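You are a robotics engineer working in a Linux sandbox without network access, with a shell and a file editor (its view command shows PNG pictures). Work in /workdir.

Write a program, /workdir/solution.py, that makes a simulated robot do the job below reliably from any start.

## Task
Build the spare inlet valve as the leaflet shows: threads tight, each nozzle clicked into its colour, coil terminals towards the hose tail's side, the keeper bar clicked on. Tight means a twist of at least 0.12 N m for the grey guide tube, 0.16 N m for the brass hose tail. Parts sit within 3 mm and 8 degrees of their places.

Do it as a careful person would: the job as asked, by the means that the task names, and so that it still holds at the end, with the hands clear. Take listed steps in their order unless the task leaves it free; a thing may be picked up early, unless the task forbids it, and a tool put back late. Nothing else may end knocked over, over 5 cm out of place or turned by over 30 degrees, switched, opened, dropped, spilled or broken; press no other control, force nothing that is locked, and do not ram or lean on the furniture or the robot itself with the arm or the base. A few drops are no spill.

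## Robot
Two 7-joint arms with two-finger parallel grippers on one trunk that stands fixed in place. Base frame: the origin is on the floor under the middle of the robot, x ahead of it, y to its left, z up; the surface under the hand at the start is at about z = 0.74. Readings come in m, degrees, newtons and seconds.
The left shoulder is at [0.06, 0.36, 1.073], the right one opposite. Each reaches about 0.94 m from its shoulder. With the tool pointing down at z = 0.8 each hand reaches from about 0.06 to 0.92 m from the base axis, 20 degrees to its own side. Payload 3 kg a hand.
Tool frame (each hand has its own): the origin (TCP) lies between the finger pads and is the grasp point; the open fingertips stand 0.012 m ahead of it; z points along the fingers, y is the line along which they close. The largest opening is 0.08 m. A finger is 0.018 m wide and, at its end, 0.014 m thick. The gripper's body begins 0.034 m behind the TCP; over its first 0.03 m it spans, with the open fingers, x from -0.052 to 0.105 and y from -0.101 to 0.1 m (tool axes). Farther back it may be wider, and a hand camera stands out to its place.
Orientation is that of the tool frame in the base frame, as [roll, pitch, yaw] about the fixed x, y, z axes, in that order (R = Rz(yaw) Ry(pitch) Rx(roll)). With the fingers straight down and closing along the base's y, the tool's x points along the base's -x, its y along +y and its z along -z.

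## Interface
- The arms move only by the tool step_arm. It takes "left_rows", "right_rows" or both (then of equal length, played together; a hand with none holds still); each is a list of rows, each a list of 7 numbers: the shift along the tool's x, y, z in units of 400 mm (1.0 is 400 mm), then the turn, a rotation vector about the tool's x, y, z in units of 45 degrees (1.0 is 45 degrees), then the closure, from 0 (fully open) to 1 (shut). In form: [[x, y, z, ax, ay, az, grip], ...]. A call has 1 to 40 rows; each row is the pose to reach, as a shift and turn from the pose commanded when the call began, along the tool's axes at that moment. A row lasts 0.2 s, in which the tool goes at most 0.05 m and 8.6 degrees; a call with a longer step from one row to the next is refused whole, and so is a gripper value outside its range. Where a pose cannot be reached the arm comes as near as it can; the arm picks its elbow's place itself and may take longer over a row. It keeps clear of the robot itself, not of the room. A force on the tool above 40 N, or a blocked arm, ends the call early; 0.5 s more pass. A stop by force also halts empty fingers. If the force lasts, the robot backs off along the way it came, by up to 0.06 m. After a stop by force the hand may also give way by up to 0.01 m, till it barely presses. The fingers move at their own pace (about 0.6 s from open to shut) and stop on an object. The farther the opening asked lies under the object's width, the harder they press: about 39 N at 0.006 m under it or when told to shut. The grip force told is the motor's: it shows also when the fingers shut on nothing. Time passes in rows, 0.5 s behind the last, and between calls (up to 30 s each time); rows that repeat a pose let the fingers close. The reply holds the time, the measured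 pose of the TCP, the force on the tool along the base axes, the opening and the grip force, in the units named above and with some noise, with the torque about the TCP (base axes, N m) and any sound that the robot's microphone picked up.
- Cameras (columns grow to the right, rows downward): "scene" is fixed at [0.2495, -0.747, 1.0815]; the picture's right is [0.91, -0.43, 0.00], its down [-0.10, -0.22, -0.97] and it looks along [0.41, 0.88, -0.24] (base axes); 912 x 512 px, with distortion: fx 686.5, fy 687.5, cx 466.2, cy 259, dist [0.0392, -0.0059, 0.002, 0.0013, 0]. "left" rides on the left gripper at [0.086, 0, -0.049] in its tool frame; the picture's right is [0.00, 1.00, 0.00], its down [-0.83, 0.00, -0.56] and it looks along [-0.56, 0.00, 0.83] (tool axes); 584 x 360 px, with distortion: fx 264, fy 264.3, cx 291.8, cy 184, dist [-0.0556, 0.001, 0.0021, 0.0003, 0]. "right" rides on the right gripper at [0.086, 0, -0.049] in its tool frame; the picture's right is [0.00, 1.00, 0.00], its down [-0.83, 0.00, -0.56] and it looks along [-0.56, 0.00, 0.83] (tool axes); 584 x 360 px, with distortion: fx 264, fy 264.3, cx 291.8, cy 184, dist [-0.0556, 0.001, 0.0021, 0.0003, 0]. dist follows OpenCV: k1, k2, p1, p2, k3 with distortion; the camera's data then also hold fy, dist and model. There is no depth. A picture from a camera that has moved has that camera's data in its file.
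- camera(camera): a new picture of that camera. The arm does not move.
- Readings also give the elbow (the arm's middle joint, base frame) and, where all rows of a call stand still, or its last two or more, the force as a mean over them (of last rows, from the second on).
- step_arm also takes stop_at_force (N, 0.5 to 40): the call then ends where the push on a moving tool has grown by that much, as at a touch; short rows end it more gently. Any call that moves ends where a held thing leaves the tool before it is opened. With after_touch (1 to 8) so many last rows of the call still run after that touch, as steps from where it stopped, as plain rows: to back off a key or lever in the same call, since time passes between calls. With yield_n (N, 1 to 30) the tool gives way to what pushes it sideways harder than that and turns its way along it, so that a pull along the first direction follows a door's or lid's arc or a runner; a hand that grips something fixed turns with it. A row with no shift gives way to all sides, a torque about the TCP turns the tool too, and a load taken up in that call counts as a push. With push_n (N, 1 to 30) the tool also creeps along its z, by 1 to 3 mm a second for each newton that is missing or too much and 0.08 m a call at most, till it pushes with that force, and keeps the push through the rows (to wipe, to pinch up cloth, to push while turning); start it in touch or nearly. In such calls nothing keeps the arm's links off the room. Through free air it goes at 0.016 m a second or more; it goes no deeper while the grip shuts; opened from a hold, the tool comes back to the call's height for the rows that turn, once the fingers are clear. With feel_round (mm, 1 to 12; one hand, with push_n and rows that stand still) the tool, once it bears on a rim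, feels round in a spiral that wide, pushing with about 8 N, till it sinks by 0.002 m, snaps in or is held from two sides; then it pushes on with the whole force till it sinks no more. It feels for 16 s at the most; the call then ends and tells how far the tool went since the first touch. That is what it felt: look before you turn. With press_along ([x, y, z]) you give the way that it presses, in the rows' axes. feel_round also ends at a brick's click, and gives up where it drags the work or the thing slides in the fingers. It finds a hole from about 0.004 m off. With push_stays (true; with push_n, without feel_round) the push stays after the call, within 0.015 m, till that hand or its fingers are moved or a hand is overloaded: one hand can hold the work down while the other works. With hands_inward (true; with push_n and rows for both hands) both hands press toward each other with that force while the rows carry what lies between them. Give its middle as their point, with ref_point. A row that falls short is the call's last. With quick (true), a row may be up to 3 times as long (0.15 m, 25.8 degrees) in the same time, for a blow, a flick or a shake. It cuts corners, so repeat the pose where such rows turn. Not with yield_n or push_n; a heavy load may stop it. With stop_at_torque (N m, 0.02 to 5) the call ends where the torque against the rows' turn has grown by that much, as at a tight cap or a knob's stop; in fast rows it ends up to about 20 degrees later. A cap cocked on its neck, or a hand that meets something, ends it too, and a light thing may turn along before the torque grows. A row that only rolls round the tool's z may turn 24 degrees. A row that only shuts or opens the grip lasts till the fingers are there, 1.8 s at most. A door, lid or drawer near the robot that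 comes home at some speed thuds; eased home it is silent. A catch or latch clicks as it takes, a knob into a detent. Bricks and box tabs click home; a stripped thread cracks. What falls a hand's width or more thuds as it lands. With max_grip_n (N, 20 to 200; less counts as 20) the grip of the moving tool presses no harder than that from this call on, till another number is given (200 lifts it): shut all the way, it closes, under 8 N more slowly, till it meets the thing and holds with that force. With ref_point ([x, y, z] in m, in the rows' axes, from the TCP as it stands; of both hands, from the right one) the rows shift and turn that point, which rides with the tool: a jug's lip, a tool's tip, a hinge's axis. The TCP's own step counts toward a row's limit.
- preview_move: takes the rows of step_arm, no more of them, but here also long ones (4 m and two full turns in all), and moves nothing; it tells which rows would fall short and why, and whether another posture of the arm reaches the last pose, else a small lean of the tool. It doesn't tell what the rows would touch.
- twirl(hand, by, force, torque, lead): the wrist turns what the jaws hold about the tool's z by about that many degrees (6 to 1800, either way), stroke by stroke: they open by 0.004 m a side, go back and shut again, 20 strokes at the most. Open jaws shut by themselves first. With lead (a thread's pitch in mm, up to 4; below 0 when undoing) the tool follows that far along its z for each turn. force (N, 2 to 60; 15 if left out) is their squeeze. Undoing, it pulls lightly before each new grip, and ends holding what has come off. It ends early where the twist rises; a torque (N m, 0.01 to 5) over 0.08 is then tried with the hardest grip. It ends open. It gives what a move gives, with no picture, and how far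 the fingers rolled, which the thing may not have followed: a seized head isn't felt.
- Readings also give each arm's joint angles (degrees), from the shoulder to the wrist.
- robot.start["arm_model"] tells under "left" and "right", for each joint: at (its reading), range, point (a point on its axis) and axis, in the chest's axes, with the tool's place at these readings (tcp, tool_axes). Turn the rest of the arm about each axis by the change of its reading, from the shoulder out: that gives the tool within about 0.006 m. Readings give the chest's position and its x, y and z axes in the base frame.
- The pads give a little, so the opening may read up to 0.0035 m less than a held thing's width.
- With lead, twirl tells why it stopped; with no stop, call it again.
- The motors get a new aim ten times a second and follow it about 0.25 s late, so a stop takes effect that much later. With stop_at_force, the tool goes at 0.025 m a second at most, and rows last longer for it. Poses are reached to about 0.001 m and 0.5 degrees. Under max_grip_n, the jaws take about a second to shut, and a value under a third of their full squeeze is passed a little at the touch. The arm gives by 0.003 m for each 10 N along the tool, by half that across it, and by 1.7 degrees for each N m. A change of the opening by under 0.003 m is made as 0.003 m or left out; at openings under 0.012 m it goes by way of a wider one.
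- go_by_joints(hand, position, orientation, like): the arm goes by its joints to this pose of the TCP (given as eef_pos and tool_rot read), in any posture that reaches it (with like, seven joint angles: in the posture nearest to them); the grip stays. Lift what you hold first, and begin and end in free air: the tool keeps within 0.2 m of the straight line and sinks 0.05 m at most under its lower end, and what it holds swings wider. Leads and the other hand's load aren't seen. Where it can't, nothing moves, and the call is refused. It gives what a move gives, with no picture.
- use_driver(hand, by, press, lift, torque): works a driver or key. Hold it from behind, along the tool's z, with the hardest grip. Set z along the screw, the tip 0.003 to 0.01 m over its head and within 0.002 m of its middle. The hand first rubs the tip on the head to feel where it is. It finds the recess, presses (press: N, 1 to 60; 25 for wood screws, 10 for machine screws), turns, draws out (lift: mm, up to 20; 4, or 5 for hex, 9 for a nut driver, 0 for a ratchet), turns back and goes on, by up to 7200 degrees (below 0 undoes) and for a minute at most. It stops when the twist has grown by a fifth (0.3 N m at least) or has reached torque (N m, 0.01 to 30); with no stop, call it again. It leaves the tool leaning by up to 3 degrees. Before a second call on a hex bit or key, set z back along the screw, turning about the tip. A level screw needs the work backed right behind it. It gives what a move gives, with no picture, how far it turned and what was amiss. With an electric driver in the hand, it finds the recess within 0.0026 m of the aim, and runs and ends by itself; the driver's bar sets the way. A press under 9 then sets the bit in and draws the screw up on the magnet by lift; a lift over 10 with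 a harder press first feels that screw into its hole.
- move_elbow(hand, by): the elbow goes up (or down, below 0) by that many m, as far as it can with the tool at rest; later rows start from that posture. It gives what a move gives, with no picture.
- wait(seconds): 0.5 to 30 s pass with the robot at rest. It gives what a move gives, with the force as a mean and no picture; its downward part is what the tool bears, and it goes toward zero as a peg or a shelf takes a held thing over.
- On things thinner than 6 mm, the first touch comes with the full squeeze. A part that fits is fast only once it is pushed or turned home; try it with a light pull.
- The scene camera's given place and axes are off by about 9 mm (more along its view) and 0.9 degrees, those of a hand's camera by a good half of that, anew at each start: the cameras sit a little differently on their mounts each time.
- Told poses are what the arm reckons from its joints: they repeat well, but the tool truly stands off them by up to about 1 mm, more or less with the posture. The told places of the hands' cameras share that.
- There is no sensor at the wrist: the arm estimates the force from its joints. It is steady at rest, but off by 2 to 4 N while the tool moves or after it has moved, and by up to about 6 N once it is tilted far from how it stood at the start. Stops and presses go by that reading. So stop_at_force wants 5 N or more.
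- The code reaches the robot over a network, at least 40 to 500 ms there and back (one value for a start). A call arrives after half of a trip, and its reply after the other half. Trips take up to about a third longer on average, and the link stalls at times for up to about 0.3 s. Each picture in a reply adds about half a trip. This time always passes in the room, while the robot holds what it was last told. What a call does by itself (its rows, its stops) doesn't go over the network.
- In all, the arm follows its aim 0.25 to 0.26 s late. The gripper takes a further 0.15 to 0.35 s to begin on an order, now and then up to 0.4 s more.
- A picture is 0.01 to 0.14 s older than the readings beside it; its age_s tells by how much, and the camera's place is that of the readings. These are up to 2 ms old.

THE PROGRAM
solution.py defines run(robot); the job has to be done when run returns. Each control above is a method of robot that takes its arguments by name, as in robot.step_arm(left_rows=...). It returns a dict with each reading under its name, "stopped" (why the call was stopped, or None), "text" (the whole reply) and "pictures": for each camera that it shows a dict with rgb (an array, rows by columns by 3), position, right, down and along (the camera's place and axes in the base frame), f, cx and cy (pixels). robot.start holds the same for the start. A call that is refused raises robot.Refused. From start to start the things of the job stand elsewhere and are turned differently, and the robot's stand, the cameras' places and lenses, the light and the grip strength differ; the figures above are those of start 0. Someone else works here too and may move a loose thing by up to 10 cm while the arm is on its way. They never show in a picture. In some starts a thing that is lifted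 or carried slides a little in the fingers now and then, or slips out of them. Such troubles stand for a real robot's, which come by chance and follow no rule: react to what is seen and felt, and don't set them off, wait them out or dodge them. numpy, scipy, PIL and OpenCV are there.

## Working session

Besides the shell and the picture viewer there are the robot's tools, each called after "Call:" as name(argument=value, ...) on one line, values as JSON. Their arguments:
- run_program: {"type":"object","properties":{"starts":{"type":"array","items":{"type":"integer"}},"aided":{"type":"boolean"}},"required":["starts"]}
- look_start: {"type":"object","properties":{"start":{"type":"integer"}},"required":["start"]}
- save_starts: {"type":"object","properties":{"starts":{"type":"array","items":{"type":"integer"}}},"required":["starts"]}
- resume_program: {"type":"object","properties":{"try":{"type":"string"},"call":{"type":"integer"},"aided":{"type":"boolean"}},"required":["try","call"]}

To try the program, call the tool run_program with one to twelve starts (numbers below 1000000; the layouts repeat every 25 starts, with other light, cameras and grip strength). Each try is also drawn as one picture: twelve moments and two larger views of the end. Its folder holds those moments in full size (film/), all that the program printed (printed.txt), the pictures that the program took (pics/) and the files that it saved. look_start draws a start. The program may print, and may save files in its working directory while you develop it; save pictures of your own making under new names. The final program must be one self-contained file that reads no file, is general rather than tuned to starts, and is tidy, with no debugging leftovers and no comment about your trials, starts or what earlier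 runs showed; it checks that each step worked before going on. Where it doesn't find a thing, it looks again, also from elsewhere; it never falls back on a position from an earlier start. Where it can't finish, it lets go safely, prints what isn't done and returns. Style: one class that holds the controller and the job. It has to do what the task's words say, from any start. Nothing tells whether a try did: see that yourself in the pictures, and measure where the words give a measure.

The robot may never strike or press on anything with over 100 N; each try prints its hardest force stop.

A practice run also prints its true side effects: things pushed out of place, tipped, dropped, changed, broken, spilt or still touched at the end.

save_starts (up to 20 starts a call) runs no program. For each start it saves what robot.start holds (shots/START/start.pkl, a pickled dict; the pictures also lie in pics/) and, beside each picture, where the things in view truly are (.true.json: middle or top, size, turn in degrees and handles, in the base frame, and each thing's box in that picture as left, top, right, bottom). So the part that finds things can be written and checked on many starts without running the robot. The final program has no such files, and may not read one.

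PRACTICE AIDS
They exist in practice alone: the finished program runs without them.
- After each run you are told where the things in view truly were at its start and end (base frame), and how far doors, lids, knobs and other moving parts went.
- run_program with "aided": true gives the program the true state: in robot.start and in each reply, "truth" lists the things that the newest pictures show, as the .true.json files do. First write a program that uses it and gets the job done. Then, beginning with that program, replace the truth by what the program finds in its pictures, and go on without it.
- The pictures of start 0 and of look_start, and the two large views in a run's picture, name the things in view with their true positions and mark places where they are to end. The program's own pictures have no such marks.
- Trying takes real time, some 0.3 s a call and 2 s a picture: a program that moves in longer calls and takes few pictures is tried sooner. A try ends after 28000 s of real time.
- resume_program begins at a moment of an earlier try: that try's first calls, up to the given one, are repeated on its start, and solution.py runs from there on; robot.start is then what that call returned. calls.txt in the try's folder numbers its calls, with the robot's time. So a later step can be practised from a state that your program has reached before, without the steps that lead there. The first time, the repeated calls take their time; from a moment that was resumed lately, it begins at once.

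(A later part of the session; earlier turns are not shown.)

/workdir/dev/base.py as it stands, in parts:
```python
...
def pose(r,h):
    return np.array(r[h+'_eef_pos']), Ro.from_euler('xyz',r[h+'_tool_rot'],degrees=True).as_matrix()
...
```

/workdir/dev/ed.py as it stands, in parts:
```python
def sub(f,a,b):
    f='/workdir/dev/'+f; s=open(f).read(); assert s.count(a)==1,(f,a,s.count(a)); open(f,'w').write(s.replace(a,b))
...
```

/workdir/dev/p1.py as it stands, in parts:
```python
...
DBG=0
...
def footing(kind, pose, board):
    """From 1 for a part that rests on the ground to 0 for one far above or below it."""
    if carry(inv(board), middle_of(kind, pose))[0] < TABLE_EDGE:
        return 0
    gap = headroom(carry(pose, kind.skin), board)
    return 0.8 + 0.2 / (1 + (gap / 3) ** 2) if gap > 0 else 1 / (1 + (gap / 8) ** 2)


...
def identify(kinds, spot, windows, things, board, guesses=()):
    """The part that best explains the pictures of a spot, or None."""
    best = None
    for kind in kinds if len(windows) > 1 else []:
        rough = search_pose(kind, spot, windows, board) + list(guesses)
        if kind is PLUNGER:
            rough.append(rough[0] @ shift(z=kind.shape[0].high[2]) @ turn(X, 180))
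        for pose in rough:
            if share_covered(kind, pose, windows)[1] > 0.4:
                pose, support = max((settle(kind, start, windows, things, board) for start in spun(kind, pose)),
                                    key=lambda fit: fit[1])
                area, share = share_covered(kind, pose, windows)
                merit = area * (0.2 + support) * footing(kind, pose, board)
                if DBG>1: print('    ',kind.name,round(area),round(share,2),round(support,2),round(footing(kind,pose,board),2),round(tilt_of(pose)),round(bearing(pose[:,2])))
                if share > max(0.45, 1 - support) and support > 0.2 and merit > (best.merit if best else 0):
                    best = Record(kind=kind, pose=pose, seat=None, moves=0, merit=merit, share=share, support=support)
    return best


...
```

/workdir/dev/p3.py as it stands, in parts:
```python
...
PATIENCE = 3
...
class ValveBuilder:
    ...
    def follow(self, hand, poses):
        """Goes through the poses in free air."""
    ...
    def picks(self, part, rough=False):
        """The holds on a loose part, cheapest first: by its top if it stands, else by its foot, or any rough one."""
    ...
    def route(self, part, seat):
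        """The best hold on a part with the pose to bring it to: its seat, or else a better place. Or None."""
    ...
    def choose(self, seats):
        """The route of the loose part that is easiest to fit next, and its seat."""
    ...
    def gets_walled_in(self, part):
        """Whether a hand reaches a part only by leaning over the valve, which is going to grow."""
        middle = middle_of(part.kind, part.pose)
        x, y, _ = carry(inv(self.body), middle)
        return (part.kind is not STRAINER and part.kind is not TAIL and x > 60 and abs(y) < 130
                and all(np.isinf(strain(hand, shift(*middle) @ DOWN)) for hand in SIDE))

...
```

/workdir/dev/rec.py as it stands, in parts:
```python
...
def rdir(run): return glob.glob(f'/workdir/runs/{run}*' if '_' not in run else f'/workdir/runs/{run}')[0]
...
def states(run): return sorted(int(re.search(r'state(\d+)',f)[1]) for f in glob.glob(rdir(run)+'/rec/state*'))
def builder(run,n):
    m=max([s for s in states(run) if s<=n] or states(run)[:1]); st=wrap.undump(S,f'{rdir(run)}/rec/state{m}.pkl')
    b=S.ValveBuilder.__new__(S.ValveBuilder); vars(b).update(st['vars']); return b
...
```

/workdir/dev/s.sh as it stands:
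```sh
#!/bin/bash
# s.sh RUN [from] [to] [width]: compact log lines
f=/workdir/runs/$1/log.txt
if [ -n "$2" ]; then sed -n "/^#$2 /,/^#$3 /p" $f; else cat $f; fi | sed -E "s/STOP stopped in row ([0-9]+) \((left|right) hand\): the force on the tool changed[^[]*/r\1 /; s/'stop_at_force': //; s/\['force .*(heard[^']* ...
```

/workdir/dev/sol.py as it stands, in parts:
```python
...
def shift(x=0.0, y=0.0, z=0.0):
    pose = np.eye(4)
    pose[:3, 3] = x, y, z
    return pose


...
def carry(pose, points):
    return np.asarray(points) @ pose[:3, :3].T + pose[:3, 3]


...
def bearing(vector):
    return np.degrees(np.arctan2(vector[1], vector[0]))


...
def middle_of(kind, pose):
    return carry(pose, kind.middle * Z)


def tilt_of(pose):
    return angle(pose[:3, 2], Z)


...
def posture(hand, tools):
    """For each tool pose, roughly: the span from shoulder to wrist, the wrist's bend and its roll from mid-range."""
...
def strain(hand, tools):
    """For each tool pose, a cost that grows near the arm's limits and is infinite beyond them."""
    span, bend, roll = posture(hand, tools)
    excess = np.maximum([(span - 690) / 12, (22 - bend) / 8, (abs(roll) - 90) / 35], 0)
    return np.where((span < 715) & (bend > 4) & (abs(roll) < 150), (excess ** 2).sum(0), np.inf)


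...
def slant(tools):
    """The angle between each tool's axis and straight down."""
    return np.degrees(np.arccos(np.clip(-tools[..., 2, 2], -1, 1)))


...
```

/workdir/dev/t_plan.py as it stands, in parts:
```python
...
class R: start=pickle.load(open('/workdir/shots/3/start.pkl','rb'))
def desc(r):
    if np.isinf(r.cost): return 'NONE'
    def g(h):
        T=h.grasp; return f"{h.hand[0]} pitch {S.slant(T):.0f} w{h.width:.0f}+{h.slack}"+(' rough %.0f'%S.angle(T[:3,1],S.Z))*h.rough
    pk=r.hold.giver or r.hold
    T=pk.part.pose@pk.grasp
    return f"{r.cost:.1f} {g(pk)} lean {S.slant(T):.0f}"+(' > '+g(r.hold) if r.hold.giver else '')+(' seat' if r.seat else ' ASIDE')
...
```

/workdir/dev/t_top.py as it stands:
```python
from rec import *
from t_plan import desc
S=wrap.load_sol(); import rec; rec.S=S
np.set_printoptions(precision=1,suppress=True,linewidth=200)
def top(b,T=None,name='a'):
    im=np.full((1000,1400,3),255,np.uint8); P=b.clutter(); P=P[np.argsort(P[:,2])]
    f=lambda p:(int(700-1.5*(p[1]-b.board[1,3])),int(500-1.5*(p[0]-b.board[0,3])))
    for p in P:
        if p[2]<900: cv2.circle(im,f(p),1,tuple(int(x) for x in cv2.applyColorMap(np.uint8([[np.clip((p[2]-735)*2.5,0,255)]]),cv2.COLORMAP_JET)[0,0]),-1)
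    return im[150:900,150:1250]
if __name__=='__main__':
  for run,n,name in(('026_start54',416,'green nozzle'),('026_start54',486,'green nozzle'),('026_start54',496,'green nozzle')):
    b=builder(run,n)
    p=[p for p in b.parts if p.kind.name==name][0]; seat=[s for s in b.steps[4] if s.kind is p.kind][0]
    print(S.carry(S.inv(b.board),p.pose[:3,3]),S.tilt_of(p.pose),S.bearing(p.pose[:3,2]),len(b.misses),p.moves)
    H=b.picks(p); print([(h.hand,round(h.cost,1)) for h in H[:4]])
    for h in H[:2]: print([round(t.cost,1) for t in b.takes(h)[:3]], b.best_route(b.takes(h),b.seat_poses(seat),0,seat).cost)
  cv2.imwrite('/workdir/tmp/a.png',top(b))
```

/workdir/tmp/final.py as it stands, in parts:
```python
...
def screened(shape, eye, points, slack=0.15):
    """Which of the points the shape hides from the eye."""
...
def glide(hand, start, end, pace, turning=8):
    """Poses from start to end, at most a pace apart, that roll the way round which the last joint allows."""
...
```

```bash
cd /workdir/dev; cat > t_x.py <<'EOF'
from t_top import *
run='026_start55'
b=builder(run,states(run)[0])
for p in b.parts:
    if p.kind is S.TUBE:
        m=S.middle_of(p.kind,p.pose)
        print(p.pose[:3,3],m,S.carry(S.inv(b.body),m),S.tilt_of(p.pose),S.bearing(p.pose[:3,2]),p.share,p.support,[S.strain(h,S.shift(*m)@S.DOWN) for h in S.SIDE], [S.posture(h,S.shift(*m)@S.DOWN) for h in S.SIDE])
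print((S.inv(b.board)@b.leaflet)[:3,3],S.bearing(b.leaflet[:3,1])-90)
cv2.imwrite('/workdir/tmp/a.png',top(b))
EOF
python t_x.py; cd ..; dev/s.sh 026_start55 | grep -v '^#' | sed -n 90,130p; ls runs/026_start55
```

```text
[719.8 277.  771.7] [705.7 280.3 768. ] [-51.3 269.8  16.8] 104.29945928491033 166.8859030909903 0.9731450719822813 0.6200228504648887 [array(0.), array(inf)] [(array(571.1), np.float64(34.460831215875565), np.float64(52.03935211547605)), (array(827.1), np.float64(71.19247878415179), np.float64(89.75921200044934))]
[898.7 251.9 760.7] [912.8 248.6 756.9] [155.7 237.5   5.8] 104.80275994218971 -13.352645523796218 0.9025790420700882 0.5357633919207124 [array(inf), array(inf)] [(array(779.7), np.float64(69.95766992208151), np.float64(52.44440930620132)), (array(965.8), np.float64(71.5150873783091), np.float64(80.51273742832552))]
[757.2 244.7 751.1] [757.2 244.7 766.1] [  0.1 234.1  15. ] 2.2300863327085774e-06 32.078651584149746 0.9561280687015775 0.4268521817207477 [array(0.), array(inf)] [(array(626.7), np.float64(42.18859063184024), np.float64(54.392980532689734)), (array(840.9), np.float64(71.17926872096614), np.float64(85.93264776138562))]
[779.7   3.1 741.5] [774.7   5.6 727.5] [ 16.9  -5.1 -23.6] 158.44200885349883 153.27119790552723 0.8977272727272727 0.37711631496476555 [array(inf), array(inf)] [(array(723.2), np.float64(66.96082012442186), np.float64(71.37538231544153)), (array(728.1), np.float64(67.03648039431303), np.float64(72.08912999076438))]
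[196.9 -60.  -11.1] 8.167122690149782
handover [758.01 100.24 857.15] [ 0.86 -0.11 -0.43 -0.36  0.13 -0.38] 0.97 0.37
foot [0.29] [0.3 1.1]
strokes right 180 0.0
twist 1080 [0.37 0.13 0.21]
=== advance guide tube state324 real 1140 cpu 70
Mishap: the guide tube cannot be reached.
MISHAP at 324 
review body [-0.49 -0.54  0.13] 0.52
64 5.9 [644. -38. 764.] ('keeper bar', '0.92 0.63')
64 4.96 [874.  59. 762.] ('guide tube', '0.91 0.53')
64 1.38 [778. -29. 758.] None
64 0.99 [735.  72. 763.] None
64 0.76 [737.  50. 759.] None
64 0.69 [761. -64. 790.] None
64 0.56 [724. -61. 762.] None
64 0.47 [717.  31. 759.] None
32 6.31 [ 743. -206.  767.] ('coil', '0.93 0.42')
32 6.22 [ 601. -222.  767.] ('coil', '0.92 0.47')
32 5.84 [ 686. -126.  765.] ('coil', '0.97 0.46')
32 5.69 [ 756. -153.  765.] ('coil', '0.94 0.46')
32 1.91 [ 787. -343.  754.] ('blue nozzle', '0.89 0.51')
8 1.28 [ 685. -317.  749.] ('yellow nozzle', '0.93 0.51')
1 1.67 [ 614. -289.  757.] ('red nozzle', '0.88 0.47')
16 2.44 [ 791. -293.  759.] ('green nozzle', '0.87 0.44')
missing Counter()
=== room state345
=== advance guide tube state345 real 1205 cpu 108
Mishap: the guide tube cannot be reached.
MISHAP at 345 
review body [-0.06  0.1  -0.01] 0.53
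64 6.02 [644. -44. 765.] ('keeper bar', '0.92 0.62')
64 4.7 [876.  55. 759.] ('guide tube', '0.92 0.53')
64 0.98 [777. -32. 757.] None
64 0.75 [738.  58. 759.] None
64 0.68 [762. -63. 790.] None
64 0.61 [725. -62. 760.] None
64 0.58 [738.  79. 760.] None
64 0.42 [739.  22. 757.] None
32 6.1 [ 746. -201.  767.] ('coil', '0.95 0.48')
32 5.87 [ 686. -126.  765.] ('coil', '0.97 0.42')
32 5.84 [ 754. -155.  766.] ('coil', '0.93 0.44')
calls.txt
film
film.png
log.txt
pics
printed.txt
rec
sol.py
solution.py
```

```bash
cd /workdir/dev; cat ed.py; cat t_srv.py; python - <<'EOF'
from ed import *
sub('p1.py','''                merit = area * (0.2 + support) * footing(kind, pose, board)
''','''                rests = footing(kind, pose, board)
                merit = area * (0.2 + support) * rests * (rests > 0.5)
''')
EOF
cat > t_x.py <<'EOF'
from t_top import *
run='026_start55'
b=builder(run,states(run)[0]); c=builder(run,345)
good=[p for p in c.parts if p.kind is S.TUBE and not p.seat][0]
b.parts=[p for p in b.parts if not(p.kind is S.TUBE and S.tilt_of(p.pose)>150)]+[good]
p=good
print(S.carry(S.inv(b.board),p.pose[:3,3]),S.tilt_of(p.pose),S.bearing(p.pose[:3,2]),b.gets_walled_in(p))
t0=time.time(); H=b.picks(p,True); print(time.time()-t0,[(h.hand,round(h.cost,1),S.slant(p.pose@h.grasp).round(),round(h.width),h.slack) for h in H[:4]]); print(desc(b.route(p,None)))
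cv2.imwrite('/workdir/tmp/a.png',top(b))
EOF
python t_x.py
```

```text
def sub(f,a,b):
    f='/workdir/dev/'+f; s=open(f).read(); assert s.count(a)==1,(f,a,s.count(a)); open(f,'w').write(s.replace(a,b))
def between(f,a,b,new):
    f='/workdir/dev/'+f; s=open(f).read(); assert s.count(a)==1,(f,a,s.count(a)); i=s.index(a); j=s.index(b,i+len(a)); open(f,'w').write(s[:i]+new+s[j:])
"replays the first survey pictures of runs through find_parts and compares with the start truth"
from rec import *
np.set_printoptions(precision=1,suppress=True,linewidth=200)
S.DBG=int(os.environ.get('V',0))
def survey(run):
    n=states(run)[0]; b=builder(run,n)
    cs=[c for c in calls(run,'cam (left|right)') if c<=n]
    log=open(rdir(run)+'/log.txt').read()
    sw=[c for c in calls(run,'sweep>look') if c<=n][-8:]
    cs=[c for c in cs if c>=sw[0]][:14]
    return b,[view(run,c,b) for c in cs]
if __name__=='__main__':
  for run in sys.argv[1:]:
    b,vs=survey(run); old=b.parts; b.parts=[]; t0=time.time()
    P=S.find_parts(vs,b.things(),b.board)
    n=[sum(p.kind is q for p in P) for q in S.KINDS]
    st=[p for p in P if p.kind is S.STRAINER]
    print(run,'%.0fs'%(time.time()-t0),n,'OK' if n==[1,4,4,1,1,4,1,1,1,1] else 'BAD','min share %.2f sup %.2f'%(min(p.share for p in P),min(p.support for p in P)),[(p.pose[:3,3],round(S.tilt_of(p.pose)),round(p.share,2),round(p.support,2)) for p in st],flush=True)
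[130.6  48.6   7.9] 91.99740562520925 -151.1696522710532 True
3.6509664058685303 [('left', np.float64(18.0), np.float64(34.0), 38, 10), ('left', np.float64(18.1), np.float64(32.0), 37, 10), ('left', np.float64(19.9), np.float64(34.0), 38, 10), ('left', np.float64(20.4), np.float64(36.0), 38, 10)]
30.1 l pitch 69 w38+10 rough 64 lean 34 ASIDE
```

View /workdir/tmp/a.png

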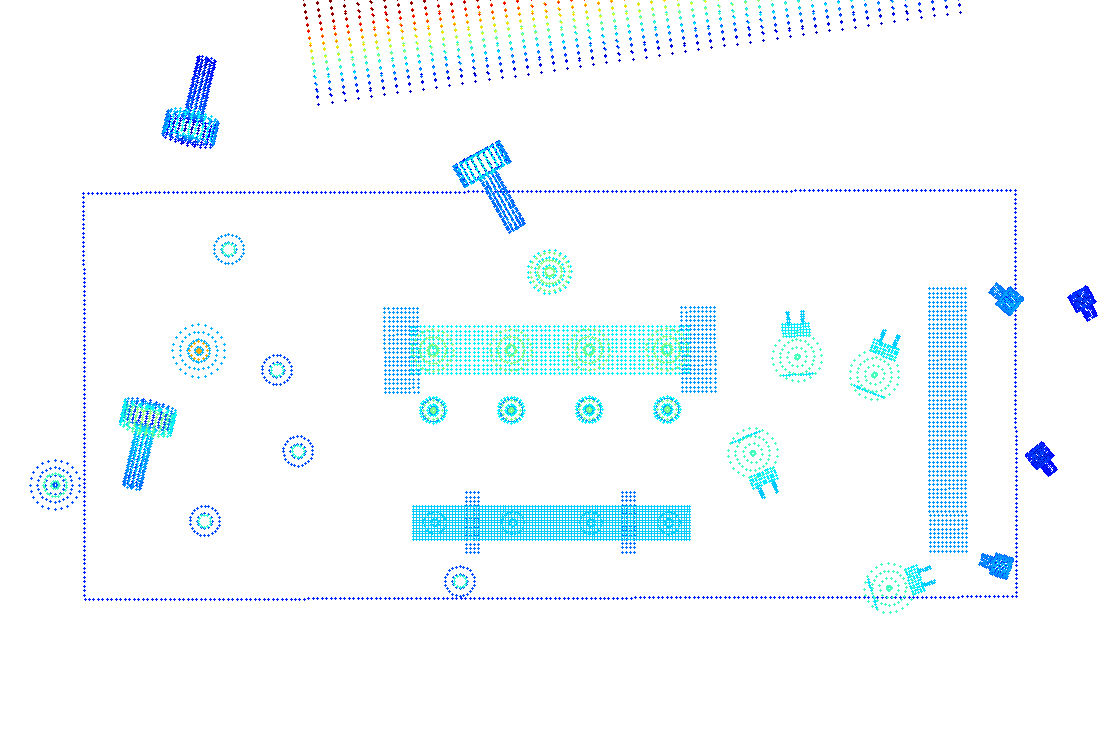

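```bash
cd /workdir; dev/s.sh 026_start36 574 586 170; echo; dev/s.sh 026_start36 606 618 170; echo; dev/s.sh 025_start53 576 585 170
```

```text
#574 t1353 follow R[27] 757.8,36.7,872.9 F1,-0,-2 w32.8/33
#575 t1359 feel R[29] 758.3,36.3,820.9 F1,-1,-0 w32.8/33 {6} r29 
foot [-0.18] [ 0.5 -0.4]
#576 t1361 grip R[1] 758.3,36.3,820.9 F2,-1,-1 w40.7/0
=== advance coil state576 real 1730 cpu 134
#577 t1364 follow R[11] 665.3,-187.2,827.7 F0,1,-1 w56.7/0
#578 look cam right
#579 t1368 follow R[14] 665.2,-187.8,821.4 F1,-0,1 w56.7/0
#580 look cam right
inspect 0.97 0.58 [ 0.18 -0.39  0.04  0.   -0.   -1.34] 0.38
route coil [ 664.93 -187.81  751.6 ] 0.0 2.02 right   seat
#581 t1373 follow R[2] 665.3,-187.7,809.8 F-1,-0,-0 w42.6/0
#582 t1375 reach_for><genexpr>>feel R[8] 664.8,-187.5,781.7 F-0,-1,-0 w42.6/0 {8}
#583 t1377 grip R[1] 664.9,-187.6,781.6 F-0,-1,-0 w32.6/33
#584 t1380 follow R[25] 707.3,-111.2,825.9 F0,-0,-1 w4.2/0 STOP stopped in row 12 (right hand): the held thing left the tool; the commanded pose is now the measured one
Mishap: the coil slipped in the right hand.
MISHAP at 584 
#585 t1383 follow R[13] 633.6,-140.0,793.5 F-0,-1,-0 w0.0/26
#586 t1386 feel R[40] 633.3,-140.4,763.7 F2,0,-1 w0.0/25 {6} r15 

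#606 look cam left
#607 look cam right
64 5.44 [645. -42. 764.] ('keeper bar', '0.85 0.57')
64 0.46 [726. -73. 759.] None
32 5.76 [ 697. -130.  765.] ('coil', '0.96 0.45')
32 4.81 [607. -40. 767.] ('coil', '0.93 0.52')
missing Counter()
=== room state607
=== advance coil state607 real 1795 cpu 152
#608 t1436 follow L[18] 479.8,469.9,960.2 F1,-0,1 w79.7/0
#609 t1441 follow R[18] 696.2,-131.1,828.5 F1,0,-1 w56.7/0
#610 look cam right
#611 t1445 follow R[14] 696.6,-131.3,822.3 F0,0,-0 w56.7/0
#612 look cam right
inspect 0.97 0.53 [-0.13 -0.46  0.08  0.   -0.    0.03] 0.33
route coil [ 696.34 -131.71  751.55] 0.0 2.03 right   seat
#613 t1450 follow R[2] 696.6,-131.1,809.5 F-0,-2,-2 w42.6/0
#614 t1452 reach_for><genexpr>>feel R[7] 696.3,-131.8,781.6 F-1,-0,0 w42.6/0 {8}
#615 t1453 grip R[1] 696.1,-131.8,781.6 F-1,-0,0 w32.6/32
#616 t1455 follow R[19] 704.3,-90.5,837.1 F1,-1,-1 w0.0/26 STOP stopped in row 8 (right hand): the held thing left the tool; the commanded pose is now the measured one
Mishap: the coil slipped in the right hand.
MISHAP at 616 
#617 t1456 grip R[1] 704.1,-90.0,837.1 F2,-0,-0 w8.1/0
#618 t1459 feel R[8] 704.4,-90.0,872.4 F0,-1,-1 w8.1/0 {20}

#576 t1433 follow R[12] 476.2,-22.6,821.9 F1,-0,0 w56.6/0
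#577 look cam right
#578 t1439 follow R[22] 455.3,-22.9,811.9 F0,-0,0 w56.6/0
#579 look cam right
inspect 0.9 0.58 [-0.21  0.19  0.01  0.53 -0.43  0.24] 0.37
route coil [481.57 -23.1  746.24] 22.21 6.33 right   seat
#580 t1442 follow R[2] 459.6,-23.8,800.3 F0,1,1 w42.6/0
#581 t1445 reach_for><genexpr>>feel R[8] 470.0,-22.7,774.2 F0,-1,1 w42.6/0 {8}
#582 t1447 grip R[1] 470.4,-23.4,774.3 F0,-1,1 w32.7/30
#583 t1450 follow R[28] 547.0,-6.0,806.1 F0,-0,1 w0.0/24 STOP stopped in row 11 (right hand): the held thing left the tool; the commanded pose is now the measured one
Mishap: the coil slipped in the right hand.
MISHAP at 583 
#584 t1451 grip R[1] 547.0,-5.9,806.0 F1,-0,1 w8.0/0
#585 t1453 feel R[7] 538.0,-6.1,840.0 F1,-1,0 w8.0/0 {20}
```

```bash
cd /workdir/dev; cat > t_x.py <<'EOF'
from t_top import *
for run in('026_start36','026_start60','026_start34','025_start53','024_start15'):
    log=open(rdir(run)+'/log.txt').read()
    for n in [int(m) for m in re.findall(r'=== advance coil state(\d+)',log)][:4]:
        out=[]
        for tp in (28,25,23):
            b=builder(run,n); S.COIL.top=tp
            seats=[s for s in b.steps[5] if not s.done]
            try:
                r,_=b.choose(seats); g=r.hold.grasp
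                out.append('%4.1f az%4d lean%2d %s'%(r.cost,S.bearing(g[:3,1]),S.slant(g),'seat' if r.seat else 'side'))
            except Exception as e: out.append(str(e))
        print(run,n,' | '.join(out),flush=True)
EOF
time python t_x.py
```

```text
026_start36 554  7.6 az 120 lean14 seat |  5.6 az 120 lean14 seat |  5.9 az 120 lean14 seat
026_start36 566  4.5 az 120 lean 4 seat |  5.7 az 120 lean10 seat |  6.9 az 120 lean 4 seat
026_start36 576  3.8 az  59 lean 0 seat |  6.8 az  59 lean 0 seat |  6.8 az  59 lean 0 seat
026_start36 607  2.7 az  59 lean 0 seat |  5.8 az  59 lean 0 seat |  5.8 az  59 lean 0 seat
026_start60 599  2.8 az 120 lean 0 seat |  2.8 az 120 lean 0 seat |  2.8 az 120 lean 0 seat
026_start60 630  5.0 az  59 lean14 seat |  1.4 az  59 lean 0 seat |  1.4 az  59 lean 0 seat
026_start60 641  3.0 az 120 lean 0 seat |  6.1 az 120 lean 0 seat |  6.1 az 120 lean 0 seat
026_start60 651  4.4 az 120 lean 0 seat |  7.4 az 120 lean 0 seat |  7.4 az 120 lean 0 seat
026_start34 596  6.6 az -59 lean 0 seat |  6.6 az -59 lean 0 seat |  6.6 az -59 lean 0 seat
026_start34 606  3.4 az 120 lean 0 seat |  6.4 az 120 lean 0 seat |  6.4 az 120 lean 0 seat
026_start34 617  2.3 az 120 lean 0 seat |  5.4 az 120 lean 0 seat |  5.4 az 120 lean 0 seat
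026_start34 627  3.1 az  59 lean 0 seat |  6.0 az  59 lean10 seat |  6.1 az  59 lean 0 seat
025_start53 509  2.2 az -59 lean 0 seat |  2.2 az -59 lean 0 seat |  2.2 az -59 lean 0 seat
025_start53 552  3.8 az  59 lean 4 seat |  4.5 az 120 lean14 seat |  4.8 az 120 lean14 seat
025_start53 563  3.4 az 120 lean 0 seat |  6.5 az 120 lean 0 seat |  6.5 az 120 lean 0 seat
025_start53 575  7.6 az  59 lean 0 seat |  8.9 az 120 lean10 seat |  9.9 az 120 lean14 seat
024_start15 546  2.6 az 120 lean 0 seat |  2.6 az 120 lean 0 seat |  2.6 az 120 lean 0 seat
024_start15 558  3.0 az 120 lean 0 seat |  6.0 az 120 lean 0 seat |  6.1 az 120 lean 0 seat
024_start15 568  3.4 az 120 lean 0 seat |  6.4 az 120 lean 0 seat |  6.5 az 120 lean 0 seat
024_start15 578 12.8 az -55 lean 4 side | 13.3 az -55 lean 4 side | 13.3 az -55 lean 4 side
real	0m25.191s
user	0m25.053s
sys	0m0.123s
```

```bash
cd /workdir/dev; cat final.py; python final.py /workdir/tmp/final.py; cat ../solution.py; cat cfg.json; nproc; free -m
```

```text
"writes the tidy, self-contained program: python final.py [path]"
import re,sys,ast
s=''.join(open(f'/workdir/dev/p{k}.py').read() for k in (1,2,3))
s=''.join(l for l in s.splitlines(True) if not re.match(r'\s*(if DBG|DBG=)',l))
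s=s.replace(', white=camera.white)',')')
assert 'DBG' not in s
tree=ast.parse(s)
for f in ast.walk(tree):
    if isinstance(f,ast.FunctionDef):
        names=[n for n in ast.walk(f) if isinstance(n,ast.Name)]
        dead={n.id for n in names if isinstance(n.ctx,ast.Store)}|{a.arg for a in f.args.args}
        dead-={n.id for n in names if isinstance(n.ctx,ast.Load)}|{'_','self'}
        if dead: print('unused in',f.name,dead)
words=re.findall(r'\w+',s)
top=[n.name for n in ast.walk(tree) if isinstance(n,(ast.FunctionDef,ast.ClassDef))]+[n.id for t in tree.body if isinstance(t,ast.Assign) for n in ast.walk(t) if isinstance(n,ast.Name) and isinstance(n.ctx,ast.Store)]
print('unused',[n for n in top if words.count(n)<2])
print('long',[(k+1,len(l)) for k,l in enumerate(s.splitlines()) if len(l)>120])
open(sys.argv[1] if len(sys.argv)>1 else '/workdir/tmp/final.py','w').write(s); print(len(s.splitlines()),'lines')
unused in survey {'support'}
unused ['__init__']
long [(771, 121), (1124, 122), (1789, 124)]
1794 lines
import sys; sys.path.insert(0,'/workdir/dev')
from wrap import run
{"mishaps":8}
2
               total        used        free      shared  buff/cache   available
Mem:            3984         397        3493          13         365        3587
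Swap:              0           0           0
```

```bash
cd /workdir/dev; sed -n '771p;1124p;1789p' ../tmp/final.py; grep -n "rests" p1.py; grep -n "support" p3.py
```

```text
    return np.any([screened(shape, carry(inv(pose), eye), carry(inv(pose), points)) for shape, pose in things], 0).mean()
        self.follow(hand, glide(hand, start, way[0], pace) + way + glide(hand, way[-1], goal, min(pace / 2, 11)) + [goal])
        left = Counter(seat.kind.name for step in self.steps for seat in step if not seat.checked or seat.faults > PATIENCE)
542:    """From 1 for a part that rests on the ground to 0 for one far above or below it."""
678:                rests = footing(kind, pose, board)
679:                merit = area * (0.2 + support) * rests * (rests > 0.5)
202:            boards[hand], support = calibrate_on_body([wide] + views[-3:], self.board)
203:            if DBG: print("body", hand, boards[hand][:3, 3], support)
225:            for part in sorted(found, key=lambda part: part.share + part.support, reverse=True):
226:                if part.kind.name in self.missing() or part.share + part.support > 1.25:
267:        if DBG: print("inspect", found.share, found.support, offset(part.pose, found.pose), vote)
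276:        body, support = max((refine(BODY, self.body, sights, doubt, (*wide, 2.5, 2, 1.5, 1.5, 1.5))
278:        if DBG: print("review body", offset(self.body, body)[[0, 1, 5]], support)
279:        if support < 0.28:
293:            pose, support = max((refine(shape, start, sights, [1, 1, 2, 3, 3, 8 if kind is COIL else 1],
297:            if DBG: print(kind.name[:4], miss, share, support, [round(float(label_vote(view, pose)), 2) for view in views if kind is COIL])
298:            if share < 0.2 or share < 0.6 and support < 0.3:
485:        if DBG: print("handover", pose[:3, 3], offset(inv(jaws[1]) @ pose, inv(jaws[1]) @ found), share, locate.support)
```

```bash
cd /workdir/dev; python - <<'EOF'
from ed import *
sub('p1.py','''    return np.any([screened(shape, carry(inv(pose), eye), carry(inv(pose), points)) for shape, pose in things], 0).mean()
''','''    hidden = [screened(shape, carry(inv(pose), eye), carry(inv(pose), points)) for shape, pose in things]
    return np.any(hidden, 0).mean()
''')
sub('p3.py','''        self.follow(hand, glide(hand, start, way[0], pace) + way + glide(hand, way[-1], goal, min(pace / 2, 11)) + [goal])
''','''        landing = glide(hand, way[-1], goal, min(pace / 2, 11)) + [goal]
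        self.follow(hand, glide(hand, start, way[0], pace) + way + landing)
''')
sub('p3.py','''        left = Counter(seat.kind.name for step in self.steps for seat in step if not seat.checked or seat.faults > PATIENCE)
''','''        left = Counter(seat.kind.name for seat in itertools.chain(*self.steps)
                       if not seat.checked or seat.faults > PATIENCE)
''')
sub('p3.py','''            if DBG: print("body", hand, boards[hand][:3, 3], support)
''','''            if DBG: print("body", hand, boards[hand][:3, 3], support)
            if support < 0.28:
                raise RuntimeError(f"the {hand} camera did not find the valve body")
''')
EOF
python final.py; grep -h "^body " ../runs/02[3-6]*/log.txt | awk '{print $NF}' | sort -n | head -3
python t_srv.py 026_start55 026_start54 026_start36 025_start53 024_start16
```

```text
unused ['__init__']
long []
1799 lines
0.44
0.45
0.47
026_start55 42s [1, 4, 4, 1, 1, 4, 1, 1, 1, 1] OK min share 0.82 sup 0.29 [(array([825. , 224.6, 751.2]), 0, np.float64(0.82), np.float64(0.37))]
026_start54 41s [1, 4, 4, 1, 1, 4, 1, 1, 1, 1] OK min share 0.77 sup 0.36 [(array([501.1,  99.1, 750.7]), 0, np.float64(0.85), np.float64(0.36))]
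026_start36 42s [1, 4, 4, 1, 1, 4, 1, 1, 1, 1] OK min share 0.73 sup 0.42 [(array([710.6, 240.5, 751.6]), 0, np.float64(0.93), np.float64(0.46))]
025_start53 37s [1, 4, 4, 1, 1, 4, 1, 1, 1, 1] OK min share 0.84 sup 0.35 [(array([565.9, 254.3, 750.9]), 0, np.float64(0.93), np.float64(0.4))]
024_start16 39s [1, 4, 4, 1, 1, 4, 1, 1, 1, 1] OK min share 0.85 sup 0.41 [(array([821.6, 211.7, 751. ]), 0, np.float64(0.9), np.float64(0.45))]
```

Call:
run_program(starts=[79,80,57,59,61,62])

```text
start 79: the program ran to its end; ended at 1404 s after 593 calls; force stops 0; side effects: none; picture: runs/027_start79/film.png
truly, at the start (base frame, m): diaphragm plunger middle [0.654, 0.126, 0.764], turned -143.0 degrees; blue solenoid coil middle [0.522, -0.204, 0.766], turned -110.0 degrees; diaphragm plunger middle [0.722, 0.131, 0.764], turned 44.0 degrees; blue solenoid coil middle [0.621, -0.275, 0.766], turned 90.0 degrees; diaphragm plunger middle [0.457, 0.012, 0.747], turned -117.0 degrees; blue solenoid coil middle [0.762, -0.264, 0.766], turned -6.0 degrees; diaphragm plunger middle [0.76, 0.034, 0.764], turned 47.0 degrees; blue solenoid coil middle [0.738, -0.191, 0.766], turned 64.0 degrees; orange inlet strainer middle [0.501, 0.099, 0.765], turned -32.0 degrees; grey guide tube middle [0.538, 0.195, 0.779], turned -90.0 degrees; red flow nozzle middle [0.741, -0.379, 0.747], turned -107.0 degrees; grey guide tube middle [0.598, 0.195, 0.779], turned -90.0 degrees; yellow flow nozzle middle [0.716, -0.31, 0.758], turned -128.0 degrees; grey guide tube middle [0.614, 0.242, 0.764], turned 4.0 degrees; green flow nozzle middle [0.581, -0.37, 0.747], turned 144.0 degrees; grey guide tube middle [0.749, 0.326, 0.753], turned 155.0 degrees
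truly, at the end (base frame, m): blue solenoid coil middle [0.665, -0.065, 0.805], turned -92.0 degrees; blue solenoid coil middle [0.665, 0.039, 0.805], turned -91.0 degrees; blue solenoid coil middle [0.665, -0.117, 0.805], turned -90.0 degrees; red flow nozzle middle [0.618, 0.039, 0.787], turned -14.0 degrees; grey guide tube middle [0.658, 0.039, 0.803], turned -150.0 degrees; yellow flow nozzle middle [0.618, -0.013, 0.786], turned 10.0 degrees; grey guide tube middle [0.658, -0.065, 0.803], turned 6.0 degrees; green flow nozzle middle [0.618, -0.065, 0.786], turned 15.0 degrees; grey guide tube middle [0.658, -0.117, 0.803], turned 3.0 degrees; blue flow nozzle middle [0.618, -0.117, 0.786], turned 44.0 degrees; brass hose tail middle [0.71, -0.04, 0.794], turned 171.0 degrees; black keeper bar middle [0.658, -0.039, 0.825], turned -90.0 degrees
mishaps 1 done 19 real 2108 MB 216

start 80: the program ran to its end; ended at 1657 s after 667 calls; force stops 0; side effects: none; picture: runs/027_start80/film.png
truly, at the start (base frame, m): diaphragm plunger middle [0.691, 0.179, 0.764], turned -64.0 degrees; blue solenoid coil middle [0.682, -0.129, 0.766], turned 111.0 degrees; diaphragm plunger middle [0.745, 0.193, 0.764], turned -40.0 degrees; blue solenoid coil middle [0.6, -0.222, 0.766], turned -163.0 degrees; diaphragm plunger middle [0.604, 0.071, 0.764], turned 23.0 degrees; blue solenoid coil middle [0.76, -0.155, 0.766], turned -90.0 degrees; diaphragm plunger middle [0.644, 0.241, 0.764], turned 93.0 degrees; blue solenoid coil middle [0.748, -0.209, 0.766], turned -112.0 degrees; orange inlet strainer middle [0.826, 0.225, 0.765], turned 8.0 degrees; grey guide tube middle [0.864, 0.046, 0.758], turned -63.0 degrees; red flow nozzle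 middle [0.613, -0.287, 0.758], turned 164.0 degrees; grey guide tube middle [0.694, 0.283, 0.764], turned 120.0 degrees; yellow flow nozzle middle [0.683, -0.319, 0.747], turned -143.0 degrees; grey guide tube middle [0.758, 0.245, 0.779], turned -90.0 degrees; green flow nozzle middle [0.792, -0.293, 0.758], turned 138.0 degrees; grey guide tube middle [0.927, 0.246, 0.753], turned 5.0 degrees
truly, at the end (base frame, m): blue solenoid coil middle [0.765, -0.068, 0.805], turned -91.0 degrees; blue solenoid coil middle [0.765, 0.088, 0.805], turned -90.0 degrees; blue solenoid coil middle [0.765, 0.036, 0.805], turned -91.0 degrees; blue solenoid coil middle [0.764, -0.015, 0.805], turned -90.0 degrees; grey guide tube middle [0.758, 0.036, 0.803], turned -14.0 degrees; red flow nozzle middle [0.718, 0.088, 0.786], turned 13.0 degrees; grey guide tube middle [0.758, -0.016, 0.803], turned 48.0 degrees; yellow flow nozzle middle [0.718, 0.036, 0.786], turned 0.0 degrees; grey guide tube middle [0.758, 0.088, 0.803], turned -150.0 degrees; green flow nozzle middle [0.718, -0.016, 0.786], turned 12.0 degrees; grey guide tube middle [0.758, -0.068, 0.803], turned 19.0 degrees; blue flow nozzle middle [0.718, -0.068, 0.787], turned 15.0 degrees; brass hose tail middle [0.81, 0.01, 0.794], turned -165.0 degrees; black keeper bar middle [0.758, 0.01, 0.825], turned -90.0 degrees
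mishaps 1 done 19 real 2530 MB 220

start 57: the program ran to its end; ended at 1790 s after 785 calls; force stops 0; side effects: none; picture: runs/027_start57/film.png
truly, at the start (base frame, m): diaphragm plunger middle [0.648, 0.242, 0.764], turned -52.0 degrees; blue solenoid coil middle [0.557, -0.08, 0.766], turned -172.0 degrees; diaphragm plunger middle [0.754, 0.279, 0.764], turned 71.0 degrees; blue solenoid coil middle [0.65, -0.105, 0.766], turned -90.0 degrees; diaphragm plunger middle [0.708, 0.22, 0.764], turned -90.0 degrees; blue solenoid coil middle [0.525, 0.065, 0.758], turned 85.0 degrees; diaphragm plunger middle [0.841, 0.029, 0.747], turned -132.0 degrees; blue solenoid coil middle [0.787, -0.178, 0.766], turned -165.0 degrees; orange inlet strainer middle [0.807, 0.259, 0.765], turned 97.0 degrees; grey guide tube middle [0.547, 0.275, 0.758], turned 40.0 degrees; red flow nozzle middle [0.641, -0.264, 0.747], turned -47.0 degrees; grey guide tube middle [0.648, 0.295, 0.779], turned -90.0 degrees; yellow flow nozzle middle [0.568, -0.227, 0.758], turned -126.0 degrees; grey guide tube middle [0.692, 0.382, 0.757], turned 61.0 degrees; green flow nozzle middle [0.591, -0.274, 0.747], turned -139.0 degrees; grey guide tube middle [0.796, 0.437, 0.753], turned 98.0 degrees
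truly, at the end (base frame, m): blue solenoid coil middle [0.715, 0.033, 0.805], turned -92.0 degrees; blue solenoid coil middle [0.715, 0.137, 0.805], turned -90.0 degrees; blue solenoid coil middle [0.715, -0.018, 0.805], turned -91.0 degrees; blue solenoid coil middle [0.715, 0.085, 0.805], turned -92.0 degrees; grey guide tube middle [0.708, -0.018, 0.803], turned 17.0 degrees; red flow nozzle middle [0.669, 0.138, 0.787], turned 179.0 degrees; grey guide tube middle [0.709, 0.138, 0.803], turned -151.0 degrees; yellow flow nozzle middle [0.668, 0.086, 0.787], turned -16.0 degrees; grey guide tube middle [0.708, 0.034, 0.803], turned -61.0 degrees; blue flow nozzle middle [0.668, -0.018, 0.786], turned -121.0 degrees; brass hose tail middle [0.76, 0.06, 0.794], turned -6.0 degrees; black keeper bar middle [0.708, 0.06, 0.825], turned -90.0 degrees
mishaps 2 done 19 real 2871 MB 225

start 59: the program ran to its end; ended at 1452 s after 602 calls; force stops 0; side effects: none; picture: runs/027_start59/film.png
truly, at the start (base frame, m): diaphragm plunger middle [0.688, 0.301, 0.747], turned 125.0 degrees; blue solenoid coil middle [0.529, -0.168, 0.761], turned -15.0 degrees; diaphragm plunger middle [0.81, 0.147, 0.764], turned -70.0 degrees; blue solenoid coil middle [0.605, -0.225, 0.766], turned 20.0 degrees; diaphragm plunger middle [0.811, -0.081, 0.764], turned 91.0 degrees; blue solenoid coil middle [0.71, -0.205, 0.766], turned -90.0 degrees; diaphragm plunger middle [0.553, 0.039, 0.764], turned -124.0 degrees; blue solenoid coil middle [0.805, -0.232, 0.766], turned -71.0 degrees; orange inlet strainer middle [0.606, 0.153, 0.765], turned -168.0 degrees; grey guide tube middle [0.541, 0.161, 0.757], turned -136.0 degrees; red flow nozzle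 middle [0.608, -0.349, 0.758], turned 175.0 degrees; grey guide tube middle [0.648, 0.195, 0.779], turned -90.0 degrees; yellow flow nozzle middle [0.53, -0.334, 0.747], turned -129.0 degrees; grey guide tube middle [0.708, 0.195, 0.779], turned -90.0 degrees; green flow nozzle middle [0.552, -0.374, 0.747], turned -118.0 degrees; grey guide tube middle [0.794, 0.299, 0.753], turned 21.0 degrees
truly, at the end (base frame, m): blue solenoid coil middle [0.715, -0.117, 0.805], turned -87.0 degrees; blue solenoid coil middle [0.715, -0.065, 0.805], turned -88.0 degrees; blue solenoid coil middle [0.715, -0.013, 0.805], turned -88.0 degrees; blue solenoid coil middle [0.714, 0.038, 0.805], turned -89.0 degrees; grey guide tube middle [0.708, -0.066, 0.803], turned 32.0 degrees; red flow nozzle middle [0.668, 0.038, 0.786], turned -30.0 degrees; grey guide tube middle [0.708, 0.038, 0.803], turned -90.0 degrees; yellow flow nozzle middle [0.668, -0.014, 0.786], turned -2.0 degrees; grey guide tube middle [0.708, -0.014, 0.803], turned -104.0 degrees; green flow nozzle middle [0.668, -0.066, 0.787], turned -1.0 degrees; grey guide tube middle [0.708, -0.118, 0.803], turned -52.0 degrees; blue flow nozzle middle [0.668, -0.118, 0.786], turned 1.0 degrees; brass hose tail middle [0.76, -0.04, 0.794], turned -96.0 degrees; black keeper bar middle [0.708, -0.04, 0.825], turned -90.0 degrees
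mishaps 0 done 19 real 2272 MB 219

start 61: the program ran to its end; ended at 1585 s after 596 calls; force stops 0; side effects: none; picture: runs/027_start61/film.png
truly, at the start (base frame, m): diaphragm plunger middle [0.792, 0.305, 0.764], turned -28.0 degrees; blue solenoid coil middle [0.659, -0.183, 0.766], turned 53.0 degrees; diaphragm plunger middle [0.858, 0.117, 0.764], turned 32.0 degrees; blue solenoid coil middle [0.599, -0.047, 0.766], turned -178.0 degrees; diaphragm plunger middle [0.785, 0.197, 0.764], turned -14.0 degrees; blue solenoid coil middle [0.76, -0.155, 0.766], turned -90.0 degrees; diaphragm plunger middle [0.838, 0.176, 0.764], turned 25.0 degrees; blue solenoid coil middle [0.867, -0.162, 0.766], turned -66.0 degrees; orange inlet strainer middle [0.71, 0.24, 0.765], turned -139.0 degrees; grey guide tube middle [0.625, 0.193, 0.764], turned 139.0 degrees; red flow nozzle middle [0.877, -0.257, 0.747], turned -43.0 degrees; grey guide tube middle [0.726, 0.324, 0.758], turned 92.0 degrees; yellow flow nozzle middle [0.78, -0.313, 0.747], turned 85.0 degrees; grey guide tube middle [0.758, 0.245, 0.779], turned -90.0 degrees; green flow nozzle middle [0.69, -0.283, 0.758], turned 33.0 degrees; grey guide tube middle [0.874, 0.288, 0.758], turned 140.0 degrees
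truly, at the end (base frame, m): blue solenoid coil middle [0.765, 0.087, 0.805], turned -90.0 degrees; blue solenoid coil middle [0.765, -0.069, 0.805], turned -91.0 degrees; blue solenoid coil middle [0.765, 0.036, 0.805], turned -91.0 degrees; blue solenoid coil middle [0.765, -0.016, 0.805], turned -89.0 degrees; grey guide tube middle [0.758, 0.036, 0.803], turned -46.0 degrees; red flow nozzle middle [0.718, 0.088, 0.786], turned -29.0 degrees; grey guide tube middle [0.758, -0.016, 0.803], turned 42.0 degrees; yellow flow nozzle middle [0.718, 0.036, 0.786], turned 15.0 degrees; grey guide tube middle [0.758, 0.088, 0.803], turned -150.0 degrees; green flow nozzle middle [0.718, -0.016, 0.787], turned 18.0 degrees; grey guide tube middle [0.758, -0.068, 0.803], turned 16.0 degrees; blue flow nozzle middle [0.718, -0.068, 0.787], turned 1.0 degrees; brass hose tail middle [0.81, 0.01, 0.794], turned -147.0 degrees; black keeper bar middle [0.758, 0.01, 0.825], turned -89.0 degrees
mishaps 0 done 19 real 2418 MB 219

start 62: the program ran to its end; ended at 1728 s after 709 calls; force stops 0; side effects: none; picture: runs/027_start62/film.png
truly, at the start (base frame, m): diaphragm plunger middle [0.533, 0.042, 0.754], turned -60.0 degrees; blue solenoid coil middle [0.617, -0.205, 0.766], turned 169.0 degrees; diaphragm plunger middle [0.743, 0.26, 0.764], turned -134.0 degrees; blue solenoid coil middle [0.703, -0.21, 0.766], turned -1.0 degrees; diaphragm plunger middle [0.845, 0.18, 0.747], turned -96.0 degrees; blue solenoid coil middle [0.761, -0.259, 0.766], turned 92.0 degrees; diaphragm plunger middle [0.733, 0.146, 0.764], turned 43.0 degrees; blue solenoid coil middle [0.788, -0.188, 0.766], turned -34.0 degrees; orange inlet strainer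 middle [0.7, 0.306, 0.749], turned 179.0 degrees; grey guide tube middle [0.544, 0.147, 0.758], turned -110.0 degrees; red flow nozzle middle [0.732, -0.357, 0.75], turned 47.0 degrees; grey guide tube middle [0.646, 0.27, 0.759], turned 70.0 degrees; yellow flow nozzle middle [0.629, -0.327, 0.758], turned -129.0 degrees; grey guide tube middle [0.708, 0.195, 0.779], turned -90.0 degrees; green flow nozzle middle [0.556, -0.31, 0.758], turned -44.0 degrees; grey guide tube middle [0.856, 0.228, 0.753], turned -16.0 degrees
truly, at the end (base frame, m): blue solenoid coil middle [0.714, 0.038, 0.805], turned -91.0 degrees; blue solenoid coil middle [0.716, -0.118, 0.805], turned -91.0 degrees; blue solenoid coil middle [0.715, -0.066, 0.805], turned -89.0 degrees; blue solenoid coil middle [0.715, -0.014, 0.805], turned -89.0 degrees; grey guide tube middle [0.708, -0.066, 0.803], turned 103.0 degrees; red flow nozzle middle [0.668, 0.038, 0.786], turned 93.0 degrees; grey guide tube middle [0.708, -0.014, 0.803], turned 55.0 degrees; yellow flow nozzle middle [0.668, -0.014, 0.786], turned 15.0 degrees; grey guide tube middle [0.708, 0.038, 0.803], turned -89.0 degrees; green flow nozzle middle [0.668, -0.066, 0.786], turned 12.0 degrees; grey guide tube middle [0.708, -0.118, 0.803], turned -22.0 degrees; blue flow nozzle middle [0.668, -0.118, 0.786], turned 16.0 degrees; brass hose tail middle [0.76, -0.04, 0.794], turned -168.0 degrees; black keeper bar middle [0.708, -0.04, 0.825], turned -90.0 degrees
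mishaps 1 done 19 real 2536 MB 346
```

```bash
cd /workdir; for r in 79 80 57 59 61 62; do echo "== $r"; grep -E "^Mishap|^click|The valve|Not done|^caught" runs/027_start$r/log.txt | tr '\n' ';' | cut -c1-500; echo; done
```

```text
== 79
Mishap: the plunger slipped in the left hand.;click True 0.38;click True -1.02;click True -0.42;click True -0.82;click True 0.28;The valve is built.;

== 80
Mishap: the left hand did not get where it was sent (out of reach).;click True 0.65;click True 0.15;click True -1.45;click True -1.44;click True 0.55;The valve is built.;

== 57
click False 5.25;click False 4.66;caught 4.5 0.0;Mishap: the red nozzle did not go into its seat.;click True -0.65;click False 5.25;click False 3.46;caught 5.6 0.0;Mishap: the blue nozzle did not go into its seat.;click True 0.45;click True -0.15;click True -0.35;click True 1.15;The valve is built.;

== 59
click True -0.58;click True -1.48;click True -0.08;click True -0.38;click True 0.22;The valve is built.;

== 61
click True 0.01;click True -0.19;click True 0.5;click True -0.6;click True 0.3;The valve is built.;

== 62
Mishap: no plunger was found.;click True -0.52;click True -0.22;click True -0.32;click True -1.22;click True 0.18;The valve is built.;
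```

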